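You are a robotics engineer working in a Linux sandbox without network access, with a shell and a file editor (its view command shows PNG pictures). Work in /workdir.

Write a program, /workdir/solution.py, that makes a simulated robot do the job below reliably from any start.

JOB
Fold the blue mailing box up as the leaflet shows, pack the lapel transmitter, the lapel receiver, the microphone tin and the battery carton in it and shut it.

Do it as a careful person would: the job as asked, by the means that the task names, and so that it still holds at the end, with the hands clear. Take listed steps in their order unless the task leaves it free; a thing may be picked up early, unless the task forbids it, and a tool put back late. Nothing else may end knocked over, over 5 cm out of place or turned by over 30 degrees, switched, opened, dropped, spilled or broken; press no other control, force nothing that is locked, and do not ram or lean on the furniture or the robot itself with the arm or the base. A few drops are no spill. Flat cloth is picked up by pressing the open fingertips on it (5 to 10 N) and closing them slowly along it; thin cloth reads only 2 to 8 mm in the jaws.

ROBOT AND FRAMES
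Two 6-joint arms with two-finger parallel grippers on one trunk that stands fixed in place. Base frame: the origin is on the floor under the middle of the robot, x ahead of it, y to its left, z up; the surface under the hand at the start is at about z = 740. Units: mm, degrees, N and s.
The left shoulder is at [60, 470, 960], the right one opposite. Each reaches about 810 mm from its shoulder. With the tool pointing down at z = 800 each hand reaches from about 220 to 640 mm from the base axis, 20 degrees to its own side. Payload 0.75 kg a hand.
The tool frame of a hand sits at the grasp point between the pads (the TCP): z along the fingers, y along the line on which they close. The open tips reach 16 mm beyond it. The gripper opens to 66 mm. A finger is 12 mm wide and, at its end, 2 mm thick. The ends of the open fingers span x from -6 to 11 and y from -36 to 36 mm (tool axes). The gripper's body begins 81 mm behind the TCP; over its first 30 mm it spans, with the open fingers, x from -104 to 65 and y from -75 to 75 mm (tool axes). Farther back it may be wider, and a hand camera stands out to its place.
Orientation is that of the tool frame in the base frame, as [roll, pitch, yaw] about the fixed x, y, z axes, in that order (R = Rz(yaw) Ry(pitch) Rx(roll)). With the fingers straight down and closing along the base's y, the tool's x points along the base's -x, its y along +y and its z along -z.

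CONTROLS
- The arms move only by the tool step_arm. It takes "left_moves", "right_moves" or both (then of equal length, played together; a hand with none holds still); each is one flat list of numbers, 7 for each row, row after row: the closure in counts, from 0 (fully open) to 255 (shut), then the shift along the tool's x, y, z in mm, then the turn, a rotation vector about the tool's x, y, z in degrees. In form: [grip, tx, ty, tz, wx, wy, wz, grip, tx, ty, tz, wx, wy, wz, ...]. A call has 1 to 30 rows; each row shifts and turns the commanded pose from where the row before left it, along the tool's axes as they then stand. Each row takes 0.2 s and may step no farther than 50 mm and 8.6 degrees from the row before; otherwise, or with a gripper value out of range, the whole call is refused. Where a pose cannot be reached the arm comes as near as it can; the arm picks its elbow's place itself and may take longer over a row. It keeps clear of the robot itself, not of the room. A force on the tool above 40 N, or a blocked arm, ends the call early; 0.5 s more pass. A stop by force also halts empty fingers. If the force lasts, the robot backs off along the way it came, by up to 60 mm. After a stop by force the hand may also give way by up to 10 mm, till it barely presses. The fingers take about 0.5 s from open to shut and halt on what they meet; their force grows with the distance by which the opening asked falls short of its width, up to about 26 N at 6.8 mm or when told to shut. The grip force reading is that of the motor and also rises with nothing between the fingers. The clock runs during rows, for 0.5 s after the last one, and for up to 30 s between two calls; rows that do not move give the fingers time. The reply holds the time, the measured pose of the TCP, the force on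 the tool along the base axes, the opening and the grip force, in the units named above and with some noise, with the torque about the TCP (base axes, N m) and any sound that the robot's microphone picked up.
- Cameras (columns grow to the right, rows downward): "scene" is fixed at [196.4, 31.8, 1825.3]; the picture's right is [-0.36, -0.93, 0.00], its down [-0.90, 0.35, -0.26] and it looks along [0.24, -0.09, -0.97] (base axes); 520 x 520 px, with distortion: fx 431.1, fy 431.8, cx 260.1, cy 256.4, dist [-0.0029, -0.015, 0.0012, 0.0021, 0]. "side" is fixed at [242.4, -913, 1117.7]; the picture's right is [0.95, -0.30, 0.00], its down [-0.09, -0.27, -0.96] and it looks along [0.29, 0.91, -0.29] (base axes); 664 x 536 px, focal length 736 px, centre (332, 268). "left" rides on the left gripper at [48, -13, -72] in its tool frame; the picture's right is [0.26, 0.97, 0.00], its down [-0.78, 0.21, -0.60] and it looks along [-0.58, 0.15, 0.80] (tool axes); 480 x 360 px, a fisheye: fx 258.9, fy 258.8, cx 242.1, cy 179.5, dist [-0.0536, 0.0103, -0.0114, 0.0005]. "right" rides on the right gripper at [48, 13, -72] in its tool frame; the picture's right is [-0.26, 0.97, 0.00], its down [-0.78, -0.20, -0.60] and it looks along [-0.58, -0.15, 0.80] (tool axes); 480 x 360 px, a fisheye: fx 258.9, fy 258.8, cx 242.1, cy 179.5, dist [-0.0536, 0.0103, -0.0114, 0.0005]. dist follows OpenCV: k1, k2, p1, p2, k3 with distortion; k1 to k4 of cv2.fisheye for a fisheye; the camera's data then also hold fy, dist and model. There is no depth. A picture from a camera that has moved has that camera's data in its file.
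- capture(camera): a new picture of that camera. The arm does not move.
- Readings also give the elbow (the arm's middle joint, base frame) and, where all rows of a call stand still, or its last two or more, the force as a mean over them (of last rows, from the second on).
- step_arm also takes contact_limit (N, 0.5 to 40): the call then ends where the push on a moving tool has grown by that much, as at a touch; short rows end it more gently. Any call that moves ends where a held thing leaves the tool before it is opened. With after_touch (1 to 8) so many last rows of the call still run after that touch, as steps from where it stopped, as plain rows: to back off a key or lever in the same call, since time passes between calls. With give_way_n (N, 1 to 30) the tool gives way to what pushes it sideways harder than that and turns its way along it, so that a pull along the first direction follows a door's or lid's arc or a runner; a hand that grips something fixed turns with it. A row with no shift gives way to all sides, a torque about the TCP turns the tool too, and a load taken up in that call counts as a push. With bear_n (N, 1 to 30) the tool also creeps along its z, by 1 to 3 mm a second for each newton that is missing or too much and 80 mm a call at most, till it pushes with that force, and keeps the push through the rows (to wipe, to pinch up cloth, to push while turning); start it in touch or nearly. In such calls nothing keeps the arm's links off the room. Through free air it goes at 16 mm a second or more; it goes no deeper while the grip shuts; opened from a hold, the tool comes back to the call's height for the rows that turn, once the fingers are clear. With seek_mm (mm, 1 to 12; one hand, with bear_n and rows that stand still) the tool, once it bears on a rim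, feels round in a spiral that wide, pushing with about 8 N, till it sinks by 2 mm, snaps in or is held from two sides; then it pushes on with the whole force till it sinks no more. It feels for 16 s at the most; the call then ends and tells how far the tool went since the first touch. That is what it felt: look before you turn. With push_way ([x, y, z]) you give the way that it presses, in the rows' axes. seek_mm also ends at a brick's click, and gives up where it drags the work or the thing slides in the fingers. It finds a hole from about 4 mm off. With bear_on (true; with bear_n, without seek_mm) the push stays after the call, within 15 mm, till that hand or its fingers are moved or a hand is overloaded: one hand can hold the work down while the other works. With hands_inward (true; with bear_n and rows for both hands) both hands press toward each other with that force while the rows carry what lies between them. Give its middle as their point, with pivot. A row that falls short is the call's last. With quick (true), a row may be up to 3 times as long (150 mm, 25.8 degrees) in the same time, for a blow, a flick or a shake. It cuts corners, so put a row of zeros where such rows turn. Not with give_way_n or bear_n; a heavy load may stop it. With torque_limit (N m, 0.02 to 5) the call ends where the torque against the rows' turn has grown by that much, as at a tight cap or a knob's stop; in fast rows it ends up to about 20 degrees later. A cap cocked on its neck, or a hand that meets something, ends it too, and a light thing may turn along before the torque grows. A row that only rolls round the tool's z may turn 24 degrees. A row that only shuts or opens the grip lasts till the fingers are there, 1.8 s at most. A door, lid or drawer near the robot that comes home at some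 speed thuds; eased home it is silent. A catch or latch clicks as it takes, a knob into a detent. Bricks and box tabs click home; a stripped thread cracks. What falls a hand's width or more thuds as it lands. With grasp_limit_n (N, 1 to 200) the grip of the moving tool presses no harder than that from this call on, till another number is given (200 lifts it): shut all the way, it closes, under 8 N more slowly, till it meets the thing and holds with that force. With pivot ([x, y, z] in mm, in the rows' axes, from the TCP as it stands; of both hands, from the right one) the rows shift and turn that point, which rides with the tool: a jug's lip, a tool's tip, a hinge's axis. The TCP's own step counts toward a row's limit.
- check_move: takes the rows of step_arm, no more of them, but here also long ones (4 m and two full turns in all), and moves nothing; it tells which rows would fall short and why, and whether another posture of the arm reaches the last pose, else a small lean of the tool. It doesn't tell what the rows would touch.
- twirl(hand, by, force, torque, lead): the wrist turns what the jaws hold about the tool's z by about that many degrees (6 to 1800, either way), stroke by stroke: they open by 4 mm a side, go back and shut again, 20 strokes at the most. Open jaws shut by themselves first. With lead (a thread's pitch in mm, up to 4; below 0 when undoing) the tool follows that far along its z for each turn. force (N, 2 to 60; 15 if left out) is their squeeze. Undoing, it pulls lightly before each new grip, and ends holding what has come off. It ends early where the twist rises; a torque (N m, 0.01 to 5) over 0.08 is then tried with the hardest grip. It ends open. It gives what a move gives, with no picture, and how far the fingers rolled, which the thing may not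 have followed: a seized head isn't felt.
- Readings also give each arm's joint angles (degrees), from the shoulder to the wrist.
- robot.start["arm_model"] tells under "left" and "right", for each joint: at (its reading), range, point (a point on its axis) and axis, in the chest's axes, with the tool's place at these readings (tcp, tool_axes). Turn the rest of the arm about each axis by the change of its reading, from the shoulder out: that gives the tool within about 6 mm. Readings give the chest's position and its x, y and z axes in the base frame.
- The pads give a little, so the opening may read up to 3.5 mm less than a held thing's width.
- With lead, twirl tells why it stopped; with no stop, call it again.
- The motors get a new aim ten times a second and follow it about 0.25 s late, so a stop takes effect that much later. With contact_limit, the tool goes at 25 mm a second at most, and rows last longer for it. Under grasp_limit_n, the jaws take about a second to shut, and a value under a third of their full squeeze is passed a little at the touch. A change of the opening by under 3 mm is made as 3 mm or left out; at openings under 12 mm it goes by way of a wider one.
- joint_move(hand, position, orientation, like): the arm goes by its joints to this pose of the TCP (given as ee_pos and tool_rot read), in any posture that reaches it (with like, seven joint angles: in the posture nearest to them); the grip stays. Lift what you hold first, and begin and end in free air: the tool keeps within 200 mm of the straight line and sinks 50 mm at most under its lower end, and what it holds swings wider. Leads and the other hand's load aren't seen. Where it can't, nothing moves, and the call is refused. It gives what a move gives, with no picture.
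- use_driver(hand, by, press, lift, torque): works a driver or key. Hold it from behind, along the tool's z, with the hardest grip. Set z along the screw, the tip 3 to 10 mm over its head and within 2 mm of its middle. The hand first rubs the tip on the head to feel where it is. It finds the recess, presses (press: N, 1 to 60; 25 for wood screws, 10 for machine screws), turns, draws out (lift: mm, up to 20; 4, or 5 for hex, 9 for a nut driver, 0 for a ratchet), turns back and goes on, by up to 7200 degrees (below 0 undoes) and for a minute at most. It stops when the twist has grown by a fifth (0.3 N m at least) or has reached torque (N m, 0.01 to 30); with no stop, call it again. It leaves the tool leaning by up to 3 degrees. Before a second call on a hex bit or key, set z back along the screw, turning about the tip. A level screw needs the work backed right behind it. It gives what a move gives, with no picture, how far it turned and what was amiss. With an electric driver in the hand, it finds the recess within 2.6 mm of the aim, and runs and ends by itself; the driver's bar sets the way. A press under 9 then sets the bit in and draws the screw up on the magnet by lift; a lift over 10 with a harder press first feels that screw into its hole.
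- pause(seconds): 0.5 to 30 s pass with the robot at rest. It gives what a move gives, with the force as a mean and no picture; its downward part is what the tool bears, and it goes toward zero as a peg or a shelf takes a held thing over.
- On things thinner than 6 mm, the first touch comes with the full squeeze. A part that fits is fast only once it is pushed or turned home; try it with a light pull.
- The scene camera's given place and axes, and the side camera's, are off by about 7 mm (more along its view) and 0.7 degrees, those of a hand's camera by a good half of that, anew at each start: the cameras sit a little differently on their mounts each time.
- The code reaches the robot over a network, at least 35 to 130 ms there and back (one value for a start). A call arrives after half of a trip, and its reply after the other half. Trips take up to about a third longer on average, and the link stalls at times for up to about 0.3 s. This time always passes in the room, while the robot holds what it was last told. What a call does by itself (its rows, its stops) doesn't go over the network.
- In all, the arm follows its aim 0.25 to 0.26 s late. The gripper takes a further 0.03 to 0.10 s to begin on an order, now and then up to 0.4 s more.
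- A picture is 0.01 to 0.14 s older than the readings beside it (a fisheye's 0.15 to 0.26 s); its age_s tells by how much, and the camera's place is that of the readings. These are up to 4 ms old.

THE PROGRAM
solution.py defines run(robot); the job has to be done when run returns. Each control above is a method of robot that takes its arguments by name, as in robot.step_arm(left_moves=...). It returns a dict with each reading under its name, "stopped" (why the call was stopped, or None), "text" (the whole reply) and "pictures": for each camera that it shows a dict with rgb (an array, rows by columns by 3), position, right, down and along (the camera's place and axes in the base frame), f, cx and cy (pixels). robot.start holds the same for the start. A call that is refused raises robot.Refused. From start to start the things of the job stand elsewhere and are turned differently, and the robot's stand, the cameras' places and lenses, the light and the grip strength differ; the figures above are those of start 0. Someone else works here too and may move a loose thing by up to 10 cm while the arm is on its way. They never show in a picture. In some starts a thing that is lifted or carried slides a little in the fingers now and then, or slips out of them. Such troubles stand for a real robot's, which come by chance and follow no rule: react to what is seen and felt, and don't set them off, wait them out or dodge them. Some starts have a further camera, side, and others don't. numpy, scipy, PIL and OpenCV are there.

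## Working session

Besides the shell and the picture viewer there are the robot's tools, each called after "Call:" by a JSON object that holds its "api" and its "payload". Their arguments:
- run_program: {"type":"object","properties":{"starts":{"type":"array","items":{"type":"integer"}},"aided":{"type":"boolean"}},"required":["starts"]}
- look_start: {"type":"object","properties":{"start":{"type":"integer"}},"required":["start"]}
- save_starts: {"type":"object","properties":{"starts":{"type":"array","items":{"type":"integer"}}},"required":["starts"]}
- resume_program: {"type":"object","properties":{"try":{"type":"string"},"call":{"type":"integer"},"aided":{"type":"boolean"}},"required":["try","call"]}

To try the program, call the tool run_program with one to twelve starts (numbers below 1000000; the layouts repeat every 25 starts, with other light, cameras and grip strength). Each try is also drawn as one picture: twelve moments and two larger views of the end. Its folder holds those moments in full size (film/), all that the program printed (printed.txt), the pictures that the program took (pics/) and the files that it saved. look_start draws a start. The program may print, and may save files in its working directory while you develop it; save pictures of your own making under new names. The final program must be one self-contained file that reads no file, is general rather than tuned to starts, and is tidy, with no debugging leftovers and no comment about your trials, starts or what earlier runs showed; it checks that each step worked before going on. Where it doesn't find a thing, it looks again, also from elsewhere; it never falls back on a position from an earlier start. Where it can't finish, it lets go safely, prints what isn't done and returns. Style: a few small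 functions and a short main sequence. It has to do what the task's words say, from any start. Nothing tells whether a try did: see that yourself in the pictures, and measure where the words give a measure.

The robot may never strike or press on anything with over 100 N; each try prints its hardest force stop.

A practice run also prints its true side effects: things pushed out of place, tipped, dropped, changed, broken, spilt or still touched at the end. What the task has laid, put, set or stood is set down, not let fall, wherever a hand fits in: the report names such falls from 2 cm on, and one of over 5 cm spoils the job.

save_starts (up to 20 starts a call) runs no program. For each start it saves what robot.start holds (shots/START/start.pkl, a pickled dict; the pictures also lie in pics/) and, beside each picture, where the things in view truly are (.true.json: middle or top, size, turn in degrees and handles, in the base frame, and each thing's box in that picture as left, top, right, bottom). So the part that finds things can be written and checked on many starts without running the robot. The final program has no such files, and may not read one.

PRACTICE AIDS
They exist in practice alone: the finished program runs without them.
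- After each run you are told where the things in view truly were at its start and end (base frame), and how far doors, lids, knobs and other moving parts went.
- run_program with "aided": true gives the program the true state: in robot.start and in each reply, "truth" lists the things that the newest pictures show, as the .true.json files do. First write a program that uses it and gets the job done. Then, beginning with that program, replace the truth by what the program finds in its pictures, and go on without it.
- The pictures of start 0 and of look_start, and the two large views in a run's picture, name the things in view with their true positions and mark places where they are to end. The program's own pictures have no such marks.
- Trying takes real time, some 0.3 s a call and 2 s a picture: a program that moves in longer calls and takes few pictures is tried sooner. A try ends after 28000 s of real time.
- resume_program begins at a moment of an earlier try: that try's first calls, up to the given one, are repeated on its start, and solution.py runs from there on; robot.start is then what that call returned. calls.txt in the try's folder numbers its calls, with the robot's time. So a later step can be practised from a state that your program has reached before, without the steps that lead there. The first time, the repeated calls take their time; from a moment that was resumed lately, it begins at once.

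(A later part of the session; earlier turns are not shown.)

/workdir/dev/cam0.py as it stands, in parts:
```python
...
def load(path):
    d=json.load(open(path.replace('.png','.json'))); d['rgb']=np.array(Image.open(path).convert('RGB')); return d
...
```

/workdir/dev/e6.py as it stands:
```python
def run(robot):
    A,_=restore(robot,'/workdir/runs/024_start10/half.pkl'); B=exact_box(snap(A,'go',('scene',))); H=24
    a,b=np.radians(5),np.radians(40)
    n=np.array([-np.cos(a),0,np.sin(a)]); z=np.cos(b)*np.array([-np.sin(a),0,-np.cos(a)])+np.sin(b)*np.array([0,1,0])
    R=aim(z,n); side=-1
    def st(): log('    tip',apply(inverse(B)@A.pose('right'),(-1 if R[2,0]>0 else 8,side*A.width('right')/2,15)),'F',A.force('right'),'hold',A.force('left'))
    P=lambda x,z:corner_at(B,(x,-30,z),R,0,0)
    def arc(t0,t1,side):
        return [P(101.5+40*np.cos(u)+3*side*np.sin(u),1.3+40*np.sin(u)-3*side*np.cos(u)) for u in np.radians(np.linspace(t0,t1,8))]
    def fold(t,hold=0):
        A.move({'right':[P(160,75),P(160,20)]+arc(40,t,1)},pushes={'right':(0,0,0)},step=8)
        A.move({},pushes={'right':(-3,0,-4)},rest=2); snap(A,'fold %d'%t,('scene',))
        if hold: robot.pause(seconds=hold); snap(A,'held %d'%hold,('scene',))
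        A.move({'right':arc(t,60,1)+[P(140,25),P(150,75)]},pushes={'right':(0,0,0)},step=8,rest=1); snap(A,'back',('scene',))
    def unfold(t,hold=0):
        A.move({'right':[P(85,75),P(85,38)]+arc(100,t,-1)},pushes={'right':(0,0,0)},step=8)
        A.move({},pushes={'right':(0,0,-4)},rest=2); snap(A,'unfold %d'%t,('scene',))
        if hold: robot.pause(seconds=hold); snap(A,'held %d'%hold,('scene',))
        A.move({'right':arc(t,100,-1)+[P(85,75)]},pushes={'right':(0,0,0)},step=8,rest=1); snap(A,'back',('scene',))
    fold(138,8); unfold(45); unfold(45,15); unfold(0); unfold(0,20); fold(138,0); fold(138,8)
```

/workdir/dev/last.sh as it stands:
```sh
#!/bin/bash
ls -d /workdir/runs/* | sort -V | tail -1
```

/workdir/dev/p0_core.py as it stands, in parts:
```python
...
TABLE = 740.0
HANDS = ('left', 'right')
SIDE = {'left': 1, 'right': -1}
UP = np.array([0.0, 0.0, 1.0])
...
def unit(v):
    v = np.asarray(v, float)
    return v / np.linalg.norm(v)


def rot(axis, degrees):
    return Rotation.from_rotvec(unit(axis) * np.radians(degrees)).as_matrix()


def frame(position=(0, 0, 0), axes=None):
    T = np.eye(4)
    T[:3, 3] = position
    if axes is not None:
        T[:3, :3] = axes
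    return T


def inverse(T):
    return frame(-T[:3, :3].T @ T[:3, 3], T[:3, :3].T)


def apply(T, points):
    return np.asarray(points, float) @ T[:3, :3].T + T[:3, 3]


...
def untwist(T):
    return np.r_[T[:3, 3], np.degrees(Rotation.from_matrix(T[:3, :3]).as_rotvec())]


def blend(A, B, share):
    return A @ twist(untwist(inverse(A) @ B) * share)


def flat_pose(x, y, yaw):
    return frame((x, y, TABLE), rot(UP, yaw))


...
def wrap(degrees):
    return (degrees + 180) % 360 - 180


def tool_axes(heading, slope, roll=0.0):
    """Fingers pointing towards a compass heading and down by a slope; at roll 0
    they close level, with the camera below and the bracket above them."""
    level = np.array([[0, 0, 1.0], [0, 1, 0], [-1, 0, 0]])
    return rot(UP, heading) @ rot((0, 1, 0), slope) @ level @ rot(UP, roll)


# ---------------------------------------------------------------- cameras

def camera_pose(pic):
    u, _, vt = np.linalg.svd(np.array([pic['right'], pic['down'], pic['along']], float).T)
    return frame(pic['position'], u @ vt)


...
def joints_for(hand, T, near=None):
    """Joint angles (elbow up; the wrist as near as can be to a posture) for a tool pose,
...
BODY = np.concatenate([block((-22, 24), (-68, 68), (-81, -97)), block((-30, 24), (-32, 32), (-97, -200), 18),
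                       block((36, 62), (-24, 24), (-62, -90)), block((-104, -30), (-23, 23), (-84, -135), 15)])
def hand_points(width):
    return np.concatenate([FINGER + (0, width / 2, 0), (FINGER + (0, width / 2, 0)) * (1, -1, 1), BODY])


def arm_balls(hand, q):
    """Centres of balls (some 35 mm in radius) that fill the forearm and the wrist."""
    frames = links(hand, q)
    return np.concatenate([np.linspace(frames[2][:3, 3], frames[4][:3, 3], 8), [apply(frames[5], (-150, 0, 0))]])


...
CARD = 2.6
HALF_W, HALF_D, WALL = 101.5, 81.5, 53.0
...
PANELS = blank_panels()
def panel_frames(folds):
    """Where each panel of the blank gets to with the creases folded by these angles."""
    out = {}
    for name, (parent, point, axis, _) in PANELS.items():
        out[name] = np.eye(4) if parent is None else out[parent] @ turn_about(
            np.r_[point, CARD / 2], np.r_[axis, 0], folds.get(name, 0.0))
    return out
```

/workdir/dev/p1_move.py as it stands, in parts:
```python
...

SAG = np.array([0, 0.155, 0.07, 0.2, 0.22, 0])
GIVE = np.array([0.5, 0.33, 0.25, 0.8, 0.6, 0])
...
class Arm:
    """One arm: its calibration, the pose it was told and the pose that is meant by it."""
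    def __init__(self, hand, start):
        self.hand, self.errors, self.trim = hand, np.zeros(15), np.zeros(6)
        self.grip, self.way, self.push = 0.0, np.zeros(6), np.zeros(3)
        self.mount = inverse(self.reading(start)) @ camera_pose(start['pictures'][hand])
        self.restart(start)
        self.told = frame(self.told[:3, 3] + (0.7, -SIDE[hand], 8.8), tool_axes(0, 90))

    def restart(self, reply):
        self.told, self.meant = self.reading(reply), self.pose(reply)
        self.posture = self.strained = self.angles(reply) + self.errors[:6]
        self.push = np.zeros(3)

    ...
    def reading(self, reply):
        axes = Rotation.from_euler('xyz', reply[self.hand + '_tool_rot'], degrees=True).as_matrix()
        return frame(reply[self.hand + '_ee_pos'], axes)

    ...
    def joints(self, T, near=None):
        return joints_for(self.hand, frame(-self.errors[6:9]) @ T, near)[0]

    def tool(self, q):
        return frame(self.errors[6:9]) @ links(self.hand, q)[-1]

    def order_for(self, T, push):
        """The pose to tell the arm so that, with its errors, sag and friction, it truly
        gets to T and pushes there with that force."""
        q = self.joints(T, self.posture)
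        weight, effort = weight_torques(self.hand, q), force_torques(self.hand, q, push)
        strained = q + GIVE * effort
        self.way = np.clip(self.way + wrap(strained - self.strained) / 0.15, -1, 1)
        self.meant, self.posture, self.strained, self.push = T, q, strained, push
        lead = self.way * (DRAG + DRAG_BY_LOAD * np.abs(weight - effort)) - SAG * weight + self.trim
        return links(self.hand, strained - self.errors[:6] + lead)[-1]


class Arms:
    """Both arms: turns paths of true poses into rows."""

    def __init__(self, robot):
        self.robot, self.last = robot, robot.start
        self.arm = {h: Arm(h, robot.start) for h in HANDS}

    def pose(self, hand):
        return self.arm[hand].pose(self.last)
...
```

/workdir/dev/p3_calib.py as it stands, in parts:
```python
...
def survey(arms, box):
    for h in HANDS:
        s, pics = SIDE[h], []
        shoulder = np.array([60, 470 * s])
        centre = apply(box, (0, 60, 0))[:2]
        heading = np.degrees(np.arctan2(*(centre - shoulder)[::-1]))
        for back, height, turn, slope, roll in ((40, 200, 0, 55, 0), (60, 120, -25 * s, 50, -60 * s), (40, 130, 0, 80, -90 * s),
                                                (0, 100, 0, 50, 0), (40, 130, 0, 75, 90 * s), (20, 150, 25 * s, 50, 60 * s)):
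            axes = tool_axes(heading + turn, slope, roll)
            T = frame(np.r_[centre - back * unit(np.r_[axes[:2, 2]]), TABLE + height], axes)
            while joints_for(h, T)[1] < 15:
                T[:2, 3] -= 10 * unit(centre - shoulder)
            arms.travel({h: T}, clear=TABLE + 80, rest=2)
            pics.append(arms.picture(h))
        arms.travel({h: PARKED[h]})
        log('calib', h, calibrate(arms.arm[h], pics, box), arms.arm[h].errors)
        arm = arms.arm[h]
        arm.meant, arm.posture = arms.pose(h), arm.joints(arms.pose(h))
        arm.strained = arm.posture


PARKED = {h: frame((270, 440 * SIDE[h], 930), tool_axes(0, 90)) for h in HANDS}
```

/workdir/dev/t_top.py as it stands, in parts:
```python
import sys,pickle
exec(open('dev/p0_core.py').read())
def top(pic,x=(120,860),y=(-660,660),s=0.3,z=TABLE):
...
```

Call:
{"api": "resume_program", "payload": {"try": "024_start10", "call": 61, "aided": true}}

```text
start 10: the program ran to its end; ended at 252 s after 46 calls; force stops 0; side effects: lapel box is still touched; picture: runs/025_start10/film.png
truly, at the start (base frame, mm): blue mailing box middle [388.0, -31.0, 741.0], turned 1.0 degrees; lapel transmitter middle [514.0, -312.0, 750.0], turned -90.0 degrees; blue mailing box inside top [388.0, -30.0, 743.0], turned 1.0 degrees; lapel receiver middle [383.0, -343.0, 750.0], turned -22.0 degrees; microphone tin middle [565.0, 422.0, 749.0], turned -160.0 degrees; battery carton middle [548.0, 304.0, 748.0], turned 34.0 degrees; blue mailing box front wall middle [389.0, -140.0, 741.0], turned to -0.0 degrees (shut 90.0, open 0.0); blue mailing box left lid wing middle [268.0, 182.0, 741.0], turned to 0.0 degrees (shut 90.0, open 0.0); blue mailing box lid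 middle [385.0, 180.0, 741.0], turned to 0.0 degrees (shut 90.0, open 0.0); blue mailing box back wall middle [387.0, 77.0, 741.0], turned to -0.0 degrees (shut 90.0, open 0.0); blue mailing box wall top middle [390.0, -170.0, 741.0], turned to -0.0 degrees (shut 90.0, open 0.0); blue mailing box left back ear middle [259.0, 74.0, 741.0], turned to 0.0 degrees (shut 90.0, open 0.0); blue mailing box left front ear middle [261.0, -141.0, 741.0], turned to -0.0 degrees (shut 90.0, open 0.0); blue mailing box inner wall middle [390.0, -199.0, 741.0], turned to -0.0 degrees (shut 90.0, open 0.0); blue mailing box left side middle [260.0, -33.0, 741.0], turned to 0.0 degrees (shut 90.0, open 0.0); blue mailing box lid flap middle [384.0, 278.0, 741.0], turned to 0.0 degrees (shut 90.0, open 0.0)
truly, at the end (base frame, mm): blue mailing box middle [379.0, -39.0, 741.0], turned -6.0 degrees; lapel transmitter middle [514.0, -312.0, 750.0], turned -90.0 degrees; blue mailing box inside top [379.0, -37.0, 743.0], turned -6.0 degrees; lapel receiver middle [383.0, -343.0, 750.0], turned -22.0 degrees; microphone tin middle [565.0, 422.0, 749.0], turned -160.0 degrees; battery carton middle [548.0, 304.0, 748.0], turned 34.0 degrees; blue mailing box back wall middle [390.0, 69.0, 741.0], turned to 0.1 degrees (shut 90.0, open 0.0); blue mailing box right side middle [484.0, -49.0, 768.0], turned to 81.5 degrees (shut 90.0, open 0.0); blue mailing box right front ear middle [473.0, -156.0, 768.0], turned to -1.2 degrees (shut 90.0, open 0.0); blue mailing box left side middle [252.0, -25.0, 742.0], turned to 0.2 degrees (shut 90.0, open 0.0); blue mailing box front wall middle [368.0, -146.0, 742.0], turned to 0.1 degrees (shut 90.0, open 0.0); blue mailing box left back ear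 middle [263.0, 82.0, 742.0], turned to 0.2 degrees (shut 90.0, open 0.0); blue mailing box right back ear middle [496.0, 58.0, 768.0], turned to -1.1 degrees (shut 90.0, open 0.0); blue mailing box wall top middle [365.0, -176.0, 742.0], turned to -0.0 degrees (shut 90.0, open 0.0); blue mailing box left front ear middle [241.0, -132.0, 742.0], turned to -0.0 degrees (shut 90.0, open 0.0); blue mailing box lid middle [401.0, 172.0, 742.0], turned to -0.1 degrees (shut 90.0, open 0.0)
truly, parts that move: blue mailing box front wall turns from 90 (shut) to 0 (open) degrees: -0 at the start, -0 to 0.4 on the way, 0.1 at the end; blue mailing box left lid wing turns from 90 (shut) to 0 (open) degrees: 0 at the start, 0 to 0 on the way, 0 at the end; blue mailing box lid turns from 90 (shut) to 0 (open) degrees: 0 at the start, -0.1 to 0 on the way, -0.1 at the end; blue mailing box back wall turns from 90 (shut) to 0 (open) degrees: -0 at the start, -0 to 0.1 on the way, 0.1 at the end; blue mailing box wall top turns from 90 (shut) to 0 (open) degrees: -0 at the start, -0 to -0 on the way, -0 at the end; blue mailing box left back ear turns from 90 (shut) to 0 (open) degrees: 0 at the start, 0 to 0.2 on the way, 0.2 at the end; blue mailing box left front ear turns from 90 (shut) to 0 (open) degrees: -0 at the start, -0 to -0 on the way, -0 at the end; blue mailing box inner wall turns from 90 (shut) to 0 (open) degrees: -0 at the start, -0 to -0 on the way, -0 at the end
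```

```bash
cd /workdir; R=$(dev/last.sh); cat $R/log.txt | cut -c1-300 | sed 's/box \[.*tilt 0//'
```

```text
## go  R_side=44
## fold 138  R_back_ear=-2 R_front_ear=-2 R_side=135
## held 8  R_back_ear=-6 R_front_ear=-6 R_side=138
## back  R_back_ear=0 R_front_ear=0 R_side=81
## unfold 45  R_back_ear=0 R_front_ear=0 R_side=43
## back  R_back_ear=0 R_front_ear=0 R_side=64
## unfold 45  R_back_ear=0 R_front_ear=0 R_side=43
## held 15  R_back_ear=0 R_front_ear=0 R_side=41
## back  R_back_ear=0 R_front_ear=0 R_side=61
## unfold 0  
## back  R_side=23
## unfold 0  
## held 20  
## back  R_side=19
## fold 138  R_side=25
## back  R_side=25
## fold 138  R_back_ear=-3 R_front_ear=-3 R_side=136
## held 8  R_back_ear=-7 R_front_ear=-7 R_side=138
## back  R_back_ear=-1 R_front_ear=-1 R_side=81
```

```bash
cd /workdir; mkdir -p dev/old; cp dev/p*.py dev/x_util.py dev/old/; mv dev/e[1-6].py dev/old/; python3 - <<'E'
s=open('dev/p0_core.py').read()
s=s.replace('''# ---------------------------------------------------------------- cameras''','''def aim(along, closing):
    """Tool axes with the fingers along one direction, closing as nearly as can be along another."""
    z = unit(along)
    y = unit(closing - z * np.dot(closing, z))
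    return np.c_[np.cross(y, z), y, z]


def cos_sin(degrees):
    return np.cos(np.radians(degrees)), np.sin(np.radians(degrees))


# ---------------------------------------------------------------- cameras''').replace('''level @ rot(UP, roll)


def aim''','''level @ rot(UP, roll)


def aim''')
open('dev/p0_core.py','w').write(s)
s=open('dev/p1_move.py').read()
a=s.index('class Arms:')
s=s[:a]+'''class Mark:
    """A point of a hand's path: the tool's pose, its push there and the opening (None: as before)."""

    def __init__(self, pose, push=(0, 0, 0), width=None):
        self.pose, self.push, self.width = pose, np.asarray(push, float), width

    def shifted(self, shift):
        return Mark(frame(shift) @ self.pose, width=self.width)


class Arms:
    """Both arms: turns paths of true poses into rows."""

    def __init__(self, robot):
        self.robot, self.last = robot, robot.start
        self.arm = {h: Arm(h, robot.start) for h in HANDS}

    def pose(self, hand):
        return self.arm[hand].pose(self.last)

    def here(self, hand):
        arm = self.arm[hand]
        return Mark(arm.meant, arm.push, arm.width)

    def force(self, hand):
        return np.array(self.last.get(hand + '_mean force', self.last[hand + '_contact_force']))

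    def width(self, hand):
        return self.last[hand + '_width']

    def picture(self, camera):
        pic = self.robot.capture(camera=camera)['pictures'][camera]
        if camera in HANDS:
            pic['joints'] = self.arm[camera].angles(self.last)
        return pic

    def wait(self, seconds):
        self.last = self.robot.pause(seconds=seconds)

    def send(self, orders, **options):
        moves = {}
        for h, steps in orders.items():
            arm, rows = self.arm[h], []
            for T, width in steps:
                rows += [np.clip(255 * (1 - width / OPEN), 0, 255), *untwist(inverse(arm.told) @ T)]
                arm.told = T
            moves[h + '_moves'] = [float(v) for v in rows]
        self.last = self.robot.step_arm(**moves, **options)
        if self.last['stopped']:
            log('STOP', self.robot._n, self.last['stopped'], [(self.pose(h)[:3, 3], self.arm[h].angles(self.last), self.force(h)) for h in orders])
            for h in orders:
                self.arm[h].restart(self.last)
        return self.last['stopped']

    def move(self, paths, step=20.0, turn=6.0, rest=0, **options):
        """Moves the hands through their lists of marks, together."""
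        paths = {h: [p] if isinstance(p, Mark) else p for h, p in paths.items()}
        orders = {h: [] for h in paths}
        for i in range(max(len(p) for p in paths.values())):
            legs = {h: (self.here(h), p[min(i, len(p) - 1)]) for h, p in paths.items()}
            n = max(rows_between(a, b, step, turn) for a, b in legs.values())
            for h, (a, b) in legs.items():
                self.arm[h].width = a.width if b.width is None else b.width
                for t in np.arange(1, n + 1) / n:
                    order = self.arm[h].order_for(blend(a.pose, b.pose, t), a.push + (b.push - a.push) * t)
                    orders[h].append((order, a.width + (self.arm[h].width - a.width) * t))
        orders = self.within_row_limits({h: o + o[-1:] * rest for h, o in orders.items()})
        for first in range(0, len(next(iter(orders.values()))), 30):
            if self.send({h: o[first:first + 30] for h, o in orders.items()}, **options):
                return self.last['stopped']
        return None

    def travel(self, goals, clear=TABLE + 110, **options):
        """A long move by the joints, with the TCP kept above a height on the way."""
        paths = {}
        for h, goal in goals.items():
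            arm = self.arm[h]
            ends = [frame((0, 0, max(0, clear - T[2, 3]))) @ T for T in (arm.meant, goal.pose)]
            a, b = arm.joints(ends[0], arm.posture), arm.joints(ends[1])
            way = [arm.tool(a + (b - a) * t) for t in np.linspace(0, 1, 9)]
            paths[h] = [Mark(frame((0, 0, max(0, clear - T[2, 3]))) @ T, width=goal.width if i else None)
                        for i, T in enumerate(way)] + [goal]
        return self.move(paths, step=40, turn=8, **options)

    def within_row_limits(self, orders):
        out = {h: [(self.arm[h].told, None)] for h in orders}
        for steps in zip(*orders.values()):
            legs = {h: (out[h][-1][0], T, width) for h, (T, width) in zip(orders, steps)}
            n = max(rows_between(Mark(a), Mark(b), 48, 8.3) for a, b, _ in legs.values())
            for h, (a, b, width) in legs.items():
                out[h] += [(blend(a, b, k / n), width) for k in range(1, n + 1)]
        return {h: o[1:] for h, o in out.items()}


def rows_between(a, b, step, turn):
    gap = untwist(inverse(a.pose) @ b.pose)
    return int(max(np.linalg.norm(gap[:3]) / step, np.linalg.norm(gap[3:]) / turn, np.linalg.norm(b.push - a.push) / 6)) + 1
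'''
s=s.replace("self.grip, self.way, self.push = 0.0, np.zeros(6), np.zeros(3)","self.width, self.way, self.push = OPEN, np.zeros(6), np.zeros(3)")
s=s.replace("self.hand, self.errors, self.trim = hand, np.zeros(15), np.zeros(6)","self.hand, self.errors = hand, np.zeros(15)").replace(" + self.trim","")
s=s.replace("        self.mount = inverse(self.reading(start)) @ camera_pose(start['pictures'][hand])\n","")
s=s.replace("SAG = np","OPEN = 66.0\nSAG = np")
open('dev/p1_move.py','w').write(s)
s=open('dev/p3_calib.py').read()
s=s.replace("arms.travel({h: T}","arms.travel({h: Mark(T)}").replace("PARKED = {h: frame((270, 440 * SIDE[h], 930), tool_axes(0, 90)) for h in HANDS}","PARKED = {h: Mark(frame((270, 440 * SIDE[h], 930), tool_axes(0, 90))) for h in HANDS}")
open('dev/p3_calib.py','w').write(s)
E
cat > dev/p4_fold.py <<'E'


# ---------------------------------------------------------------- folding

class Box:
    """The box's frame has x away from the robot and y towards the lid, so it is
    a mirrored frame where the lid lies to the right."""

    def __init__(self, x, y, yaw, mirror):
        self.place, self.mirror, self.folds = np.array([x, y, yaw], float), mirror, {}
        self.lid_hand, self.front_hand = HANDS[::mirror]

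    def pose(self, place=None):
        return flat_pose(*(self.place if place is None else place)) @ np.diag([1, self.mirror, 1, 1])

    def mark(self, point, axes, tip, push=(0, 0, 0), width=None):
        """Puts a point of the tool (tip) at a point of the box."""
        B = self.pose()
        R = B[:3, :3] @ axes
        return Mark(frame(apply(B, point) - R @ np.asarray(tip, float), R * (1, self.mirror, 1)), B[:3, :3] @ push, width)


def fingertip(axes, y=0.0):
    """The lowest corner of a fingertip, in the tool's frame."""
    return np.array([3.5 - 4.5 * np.clip(axes[2, 0] / 0.15, -1, 1), y, 15.0])


class Crease:
    """A crease of the flat blank, seen from the place where a finger works on it."""

    def __init__(self, point, outward, reach):
        self.point, self.out, self.reach = np.r_[point, CARD / 2], np.r_[outward, 0.0], reach

    def ways(self, angle):
        """The directions along the panel and of its folding, at this angle."""
        c, s = cos_sin(angle)
        return c * self.out + s * UP, c * UP - s * self.out

    def at(self, angle, radius, behind=0.0):
        along, onward = self.ways(angle)
        return self.point + radius * along - behind * onward

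    def push(self, angle, onward, inward=0.0):
        return np.dot((-inward, onward), self.ways(angle))


def hold_down(arms, box, hand, spot, heading, slope=60, roll=0, force=18):
    axes = tool_axes(heading, slope, roll)
    tip = fingertip(axes)
    arms.travel({hand: box.mark((*spot, 40), axes, tip, width=0)})
    arms.move({hand: [box.mark((*spot, 6), axes, tip), box.mark((*spot, CARD), axes, tip, (0, 0, -force))]}, step=12)


def let_go(arms, hand, height=70):
    here = arms.here(hand)
    arms.move({hand: [here.shifted((0, 0, 0)), here.shifted((0, 0, height))]}, step=15)


def prying_axes(crease, lean, flip):
    """An open hand over a panel's edge, with the outer finger's pad tilted up towards it.
    The hand leans along the crease by an angle. Gives the axes and that finger's tip."""
    (c, s), (cl, sl) = cos_sin(15), cos_sin(lean)
    along = cl * (-s * crease.out - c * UP) + sl * np.cross(UP, crease.out)
    axes = aim(along, flip * (c * crease.out - s * UP))
    return axes, fingertip(axes, flip * OPEN / 2)


def pry(arms, box, hand, holder, crease, axes, tip, force=13, angle=26):
    """Presses a fingertip against a flat panel's edge and lifts it by friction till the crease gives."""
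    out, edge = crease.out, crease.at(0, crease.reach, CARD / 2)
    held, against = arms.here(holder), box.pose()[:3, :3] @ out * force * 0.6
    arms.travel({hand: box.mark(edge + 9 * out + 25 * UP, axes, tip, width=OPEN)})
    arms.move({hand: [box.mark(edge + 9 * out + 3 * UP, axes, tip), box.mark(edge + 8 * out, axes, tip, -3 * UP)]}, step=8)
    arms.move({hand: box.mark(edge, axes, tip, -force * out - 3 * UP), holder: Mark(held.pose, held.push + against)}, step=3, rest=1)
    log_state(arms, box, 'at edge', hand, tip)
    arms.move({hand: [box.mark(crease.at(a, crease.reach, 1), axes, tip, -force * out + crease.push(a, 2.0 * (a < 16)))
                      for a in np.linspace(4, angle, 5)]}, step=4)
    log_state(arms, box, 'pried', hand, tip)
    arms.move({hand: box.mark(edge + 8 * out + 6 * UP, axes, tip), holder: held}, step=5)
    log_state(arms, box, 'released', hand, tip)


def fold_over(arms, box, hand, crease, axes, tip, angle, seconds=8.0):
    """Gets a finger under a panel that stands off the table, overbends it, and eases it back."""
    r = crease.reach - 13
    way = [box.mark(crease.at(0, crease.reach + 4), axes, tip), box.mark(crease.at(0, crease.reach - 3), axes, tip, -2 * crease.out)]
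    way += [box.mark(crease.at(a, r + 7 * (a < 50), 2 + 12 * max(0, 1 - a / 75)), axes, tip, crease.push(a, 4.5, 2 * (a < 60)))
            for a in np.linspace(28, angle, 10)]
    arms.move({hand: way}, step=6)
    arms.wait(seconds)
    log_state(arms, box, 'folded', hand, tip)
    arms.move({hand: [box.mark(crease.at(a, r, 2), axes, tip) for a in np.linspace(angle - 10, 60, 5)]}, step=8)
    arms.move({hand: box.mark(crease.at(60, r, 2) + 50 * UP, axes, tip)})


def raise_side(arms, box, s):
    crease = Crease((s * HALF_W, -20), (s, 0), 53)
    axes, tip = prying_axes(crease, 35 if s > 0 else -15, SIDE_FLIP[s])
    hold_down(arms, box, box.lid_hand, (-30 * s, -10), -75, 55)
    locate(arms, box)
    pry(arms, box, box.front_hand, box.lid_hand, crease, axes, tip)
    locate(arms, box)
    fold_over(arms, box, box.front_hand, crease, axes, tip, 142)
    log_state(arms, box, 'side', box.front_hand, tip)
    let_go(arms, box.lid_hand)


SIDE_FLIP = {1: 1, -1: -1}


def turn_ear(arms, box, hand, s, e, angle):
    """Sweeps an ear round with the shut fingers, low down, and overbends it."""
    axes = tool_axes(-90 * e, 48, 0)
    tip = fingertip(axes)

    def at(a, push=0.0, z=9):
        c, n = cos_sin(a)
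        along, onward = np.array([-s * n, e * c, 0]), np.array([-s * c, -e * n, 0])
        return box.mark((s * 103, e * 78.5, z) + 46 * along - 4 * onward, axes, tip, push * onward, 0)
    arms.travel({hand: at(-28, z=30)})
    arms.move({hand: [at(-28)] + [at(a, 1.5) for a in np.linspace(0, angle, 12)]}, step=8)
    arms.wait(4)
    log_state(arms, box, 'ear', hand, tip)
    arms.move({hand: [at(a) for a in np.linspace(angle - 15, 60, 6)] + [at(55, z=80)]}, step=12)


def turn_ears(arms, box, e):
    hand, holder = (box.lid_hand, box.front_hand)[::e]
    hold_down(arms, box, holder, (0, -55 * e), 80 * e, 55, force=12)
    locate(arms, box)
    for s in (1, -1):
        turn_ear(arms, box, hand, s, e, 150 if e < 0 else 155)
    log_state(arms, box, 'ears', hand, np.zeros(3))
    arms.travel({hand: PARKED[hand]})
    let_go(arms, holder)


def drag(arms, box, goal):
    """Slides the blank to a place with the shut fingers of both hands pressed on it."""
    spots = {box.lid_hand: (0, 210, CARD), box.front_hand: (0, -70, CARD)}
    axes = {}
    for h, spot in spots.items():
        way = apply(box.pose((box.place + goal) / 2), spot)[:2] - (60, 470 * SIDE[h])
        far = max(np.linalg.norm(apply(box.pose(p), spot)[:2] - (60, 470 * SIDE[h])) for p in (box.place, goal))
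        axes[h] = tool_axes(np.degrees(np.arctan2(way[1], way[0])) - 15 * SIDE[h], np.interp(far, (560, 720), (75, 45)))

    def marks(place, height=0.0, push=(0, 0, 0)):
        return {h: Mark(frame(apply(box.pose(place), spots[h]) + height * UP - axes[h] @ fingertip(axes[h]), axes[h]), push, 0)
                for h in spots}
    arms.travel(marks(box.place, 35))
    steps = [marks(box.place, 4), marks(box.place, 0, (0, 0, -8))]
    steps += [marks(box.place + (goal - box.place) * t, 0, (0, 0, -8)) for t in np.linspace(0.125, 1, 8)]
    arms.move({h: [m[h] for m in steps] for h in spots}, step=10, rest=1)
    arms.move({h: [arms.here(h).shifted((0, 0, 0)), arms.here(h).shifted((0, 0, 60))] for h in spots}, step=15)
    box.place = np.array(goal, float)


def work_place(box):
    return np.array([410.0, -80.0 * box.mirror, 0.0])
E
cat > dev/x_util.py <<'E'

import pickle, os
np.set_printoptions(precision=1,suppress=True,linewidth=200)
SHORT={'left':'L','right':'R','front':'F','back':'B','wall':'w','lid wing':'wing','inner':'in','lid flap':'flap',' ':''}
def truth(r):
    return {t['name'].replace('blue mailing box','box').replace('box ',''):t for t in r.get('truth',[])}
def short(k):
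    for a,b in SHORT.items(): k=k.replace(a,b)
    return k
def angles(r):
    t=truth(r); b=t.get('box',{})
    return '%s %s%s '%(b.get('centre',[0])[:2],b.get('yaw'),' tilt %s'%b['tilt'] if b.get('tilt') else '')+' '.join('%s=%d'%(short(k),round(v['now'])) for k,v in sorted(t.items()) if 'now' in v and abs(v['now'])>1.5)
LOG=open('log.txt','a')
def log(*a):
    print(*[round(v,2) if isinstance(v,float) else v for v in a],file=LOG,flush=True)
CAMS=['scene']
def snap(A,tag,cams=None):
    t={}
    for c in cams or CAMS:
        try: r=A.robot.capture(camera=c)
        except A.robot.Refused: continue
        t.update({x['name']:x for x in r.get('truth',[])})
        cv2.imwrite('s_%03d_%s_%s.png'%(len([f for f in os.listdir('.') if f.startswith('s_')]),tag.replace(' ','_'),c),r['pictures'][c]['rgb'][...,::-1])
    return {'truth':list(t.values())}
def log_state(A,box,tag,h,tip,cams=None):
    p=apply(inverse(box.pose())@A.pose(h),np.asarray(tip)*(1,box.mirror,1)); m=apply(inverse(box.pose())@A.arm[h].meant,np.asarray(tip)*(1,box.mirror,1))
    log('#',tag,'tip',p,'err',p-m,'w',A.width(h),'|',angles(snap(A,tag,cams)))
def true_place(r):
    t=truth(r); b=t['box']; ys=[]
    for k,v in t.items():
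        if k in('front wall','back wall') and 'axis' in v:
            a=np.degrees(np.arctan2(v['axis'][1],v['axis'][0])); ys.append(b['yaw']+(a-b['yaw']+90)%180-90)
    yaw=wrap(np.mean(ys+[b['yaw']])); m=1 if abs(yaw)<90 else -1
    return b['centre'][0],b['centre'][1],yaw if m>0 else wrap(yaw+180),m
def locate(A,box):
    box.place=np.array(true_place(snap(A,'locate',('scene','side')))[:3])
BASE=[0]
def save(A,name,**kw):
    pickle.dump(({h:a.__dict__ for h,a in A.arm.items()},{k:(v.__dict__ if isinstance(v,Box) else v) for k,v in kw.items()},BASE[0]+A.robot._n-1),open(name+'.pkl','wb')); log('saved',name,'resume at',BASE[0]+A.robot._n-1)
def restore(robot,path):
    A=Arms.__new__(Arms); A.robot,A.last=robot,robot.start; A.arm={}
    d,kw,BASE[0]=pickle.load(open('/workdir/runs/'+path+'.pkl','rb'))
    for h in HANDS: A.arm[h]=Arm.__new__(Arm); A.arm[h].__dict__.update(d[h])
    if 'left_ee_pos' not in A.last: A.last=robot.pause(seconds=0.5)
    box=Box.__new__(Box); box.__dict__.update(kw.pop('box'))
    return A,box,kw
E
cat > dev/t_check.py <<'E'
# offline check of paths: reach, joint ranges, clearances
import sys,glob,os,pickle
os.chdir('/tmp'); src=''.join(open(f).read() for f in sorted(glob.glob('/workdir/dev/p[0-9]*.py'))+['/workdir/dev/x_util.py']); exec(src)
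from scipy.spatial import cKDTree
REC=[]
class Fake(Arms):
    def __init__(s):
        st=pickle.load(open('/workdir/shots/10/start.pkl','rb')); s.last=st; s.arm={h:Arm(h,st) for h in HANDS}
        for h in HANDS:
            def spy(T,push,a=s.arm[h],f=s.arm[h].order_for):
                o=f(T,push); REC.append((a.hand,T,a.posture,a.width)); return o
            s.arm[h].order_for=spy
    def send(s,orders,**o):
        for h in orders: s.arm[h].told=orders[h][-1][0]
        per={h:[r for r in REC if r[0]==h] for h in HANDS}; REC.clear()
        n=max(len(p) for p in per.values())
        for i in range(n):
            STEPS.append({h:(per[h][min(i,len(per[h])-1)][1:] if per[h] else (s.arm[h].meant,s.arm[h].posture,s.arm[h].width)) for h in HANDS})
    def wait(s,t): pass
    def width(s,h): return s.arm[h].width
    def pose(s,h): return s.arm[h].meant
STEPS=[]
def locate(*a,**k): return True
def log_state(*a,**k): pass
def panel_cloud(box):
    P=[]
    for n,T in panel_frames(box.folds).items():
        c=np.array(PANELS[n][3],np.float32); g=np.stack(np.meshgrid(np.arange(c[:,0].min(),c[:,0].max()+1,4),np.arange(c[:,1].min(),c[:,1].max()+1,4)),-1).reshape(-1,2)
        g=g[[cv2.pointPolygonTest(c,(float(x),float(y)),False)>=0 for x,y in g]]; P.append(apply(box.pose()@T,np.c_[g,np.full(len(g),1.3)]))
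    return np.concatenate(P)
def report(tag,box=None):
    out=tag+': rows %d'%len(STEPS); hh=(1e9,0); cloud=cKDTree(panel_cloud(box)) if box else None
    for i,S in enumerate(STEPS):
        P={h:apply(S[h][0],hand_points(S[h][2])) for h in HANDS}; Bl={h:arm_balls(h,S[h][1]) for h in HANDS}
        d=min(cKDTree(P['left']).query(P['right'])[0].min(),cKDTree(P['left']).query(Bl['right'])[0].min()-35,cKDTree(P['right']).query(Bl['left'])[0].min()-35)
        hh=min(hh,(round(d),i))
    out+=' hands %s'%(hh,)
    for h in HANDS:
        Q=np.array([S[h][1] for S in STEPS]); sp=min(joints_for(h,S[h][0])[1] for S in STEPS)
        Bd=np.array([apply(S[h][0],BODY) for S in STEPS]); p=Bd.reshape(-1,3)
        plate=np.hypot(np.maximum(p[:,0]-178,0),np.maximum(p[:,2]-833,0)).min(); leaf=((610-p[:,0])*0.8+(p[:,2]-740)*0.6)[np.abs(p[:,1])<380].min() if (np.abs(p[:,1])<380).any() else 999
        out+='\n   %-5s spare %3d q2max %3d q4 %4d..%4d q5 %4d..%4d q6 %4d..%4d jump %3d | body z %3d plate %3d leaflet %3d'%(h,sp,Q[:,1].max(),Q[:,3].min(),Q[:,3].max(),Q[:,4].min(),Q[:,4].max(),Q[:,5].min(),Q[:,5].max(),np.abs(np.diff(Q,axis=0)).max() if len(Q)>1 else 0,p[:,2].min()-740,plate,leaf)
        if cloud: out+=' card %3d'%cloud.query(p)[0].min()
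    print(out); STEPS.clear()
A=Fake(); A.move(PARKED); STEPS.clear()
box=Box(388,-31,0.8,1)
exec(open(sys.argv[1] if os.path.isabs(sys.argv[1]) else '/workdir/'+sys.argv[1]).read())
E
cat > dev/c1.py <<'E'
drag(A,box,work_place(box)); report('drag',box)
raise_side(A,box,1); box.folds['side+']=82; report('far',box)
raise_side(A,box,-1); box.folds['side-']=82; report('near',box)
turn_ears(A,box,-1); box.folds.update({'front ear+':88,'front ear-':88}); report('front ears',box)
turn_ears(A,box,1); box.folds.update({'back ear+':88,'back ear-':88}); report('back ears',box)
E
python3 dev/t_check.py dev/c1.py
```

```text
drag: rows 40 hands (115, 16)
   left  spare 161 q2max  37 q4    0..  11 q5   24..  64 q6  -27..   8 jump   4 | body z  63 plate 126 leaflet 173 card  61
   right spare 150 q2max  37 q4    0..  10 q5   29..  64 q6  -28..   8 jump   4 | body z  63 plate 130 leaflet 172 card  61
far: rows 114 hands (2, 6)
   left  spare  70 q2max  54 q4    5..  23 q5   25..  43 q6  -36.. -19 jump   3 | body z  34 plate 116 leaflet 188 card  33
   right spare  21 q2max  67 q4    7..  46 q5   38..  78 q6  -25.. 112 jump   5 | body z  23 plate 163 leaflet  22 card  10
near: rows 98 hands (1, 19)
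   left  spare  35 q2max  62 q4   17..  22 q5   35..  44 q6  -38.. -29 jump   3 | body z  34 plate 137 leaflet 140 card  33
   right spare  57 q2max  49 q4  -23..  40 q5   14..  69 q6  106.. 172 jump   7 | body z  69 plate   7 leaflet 104 card  36
front ears: rows 176 hands (21, 0)
   left  spare  35 q2max  53 q4   18..  40 q5   26..  44 q6  -63.. -32 jump   3 | body z  34 plate 151 leaflet 159 card  33
   right spare 106 q2max  49 q4   -8.. 104 q5   29..  64 q6 -158.. 151 jump  12 | body z  30 plate  35 leaflet  44 card  28
back ears: rows 165 hands (34, 17)
   left  spare  34 q2max  64 q4    0.. 102 q5   23..  64 q6 -133..   8 jump  12 | body z  30 plate  35 leaflet  44 card  28
   right spare 205 q2max  35 q4    0..  70 q5   26..  64 q6 -109..   8 jump   6 | body z  34 plate 151 leaflet 159 card  30
```

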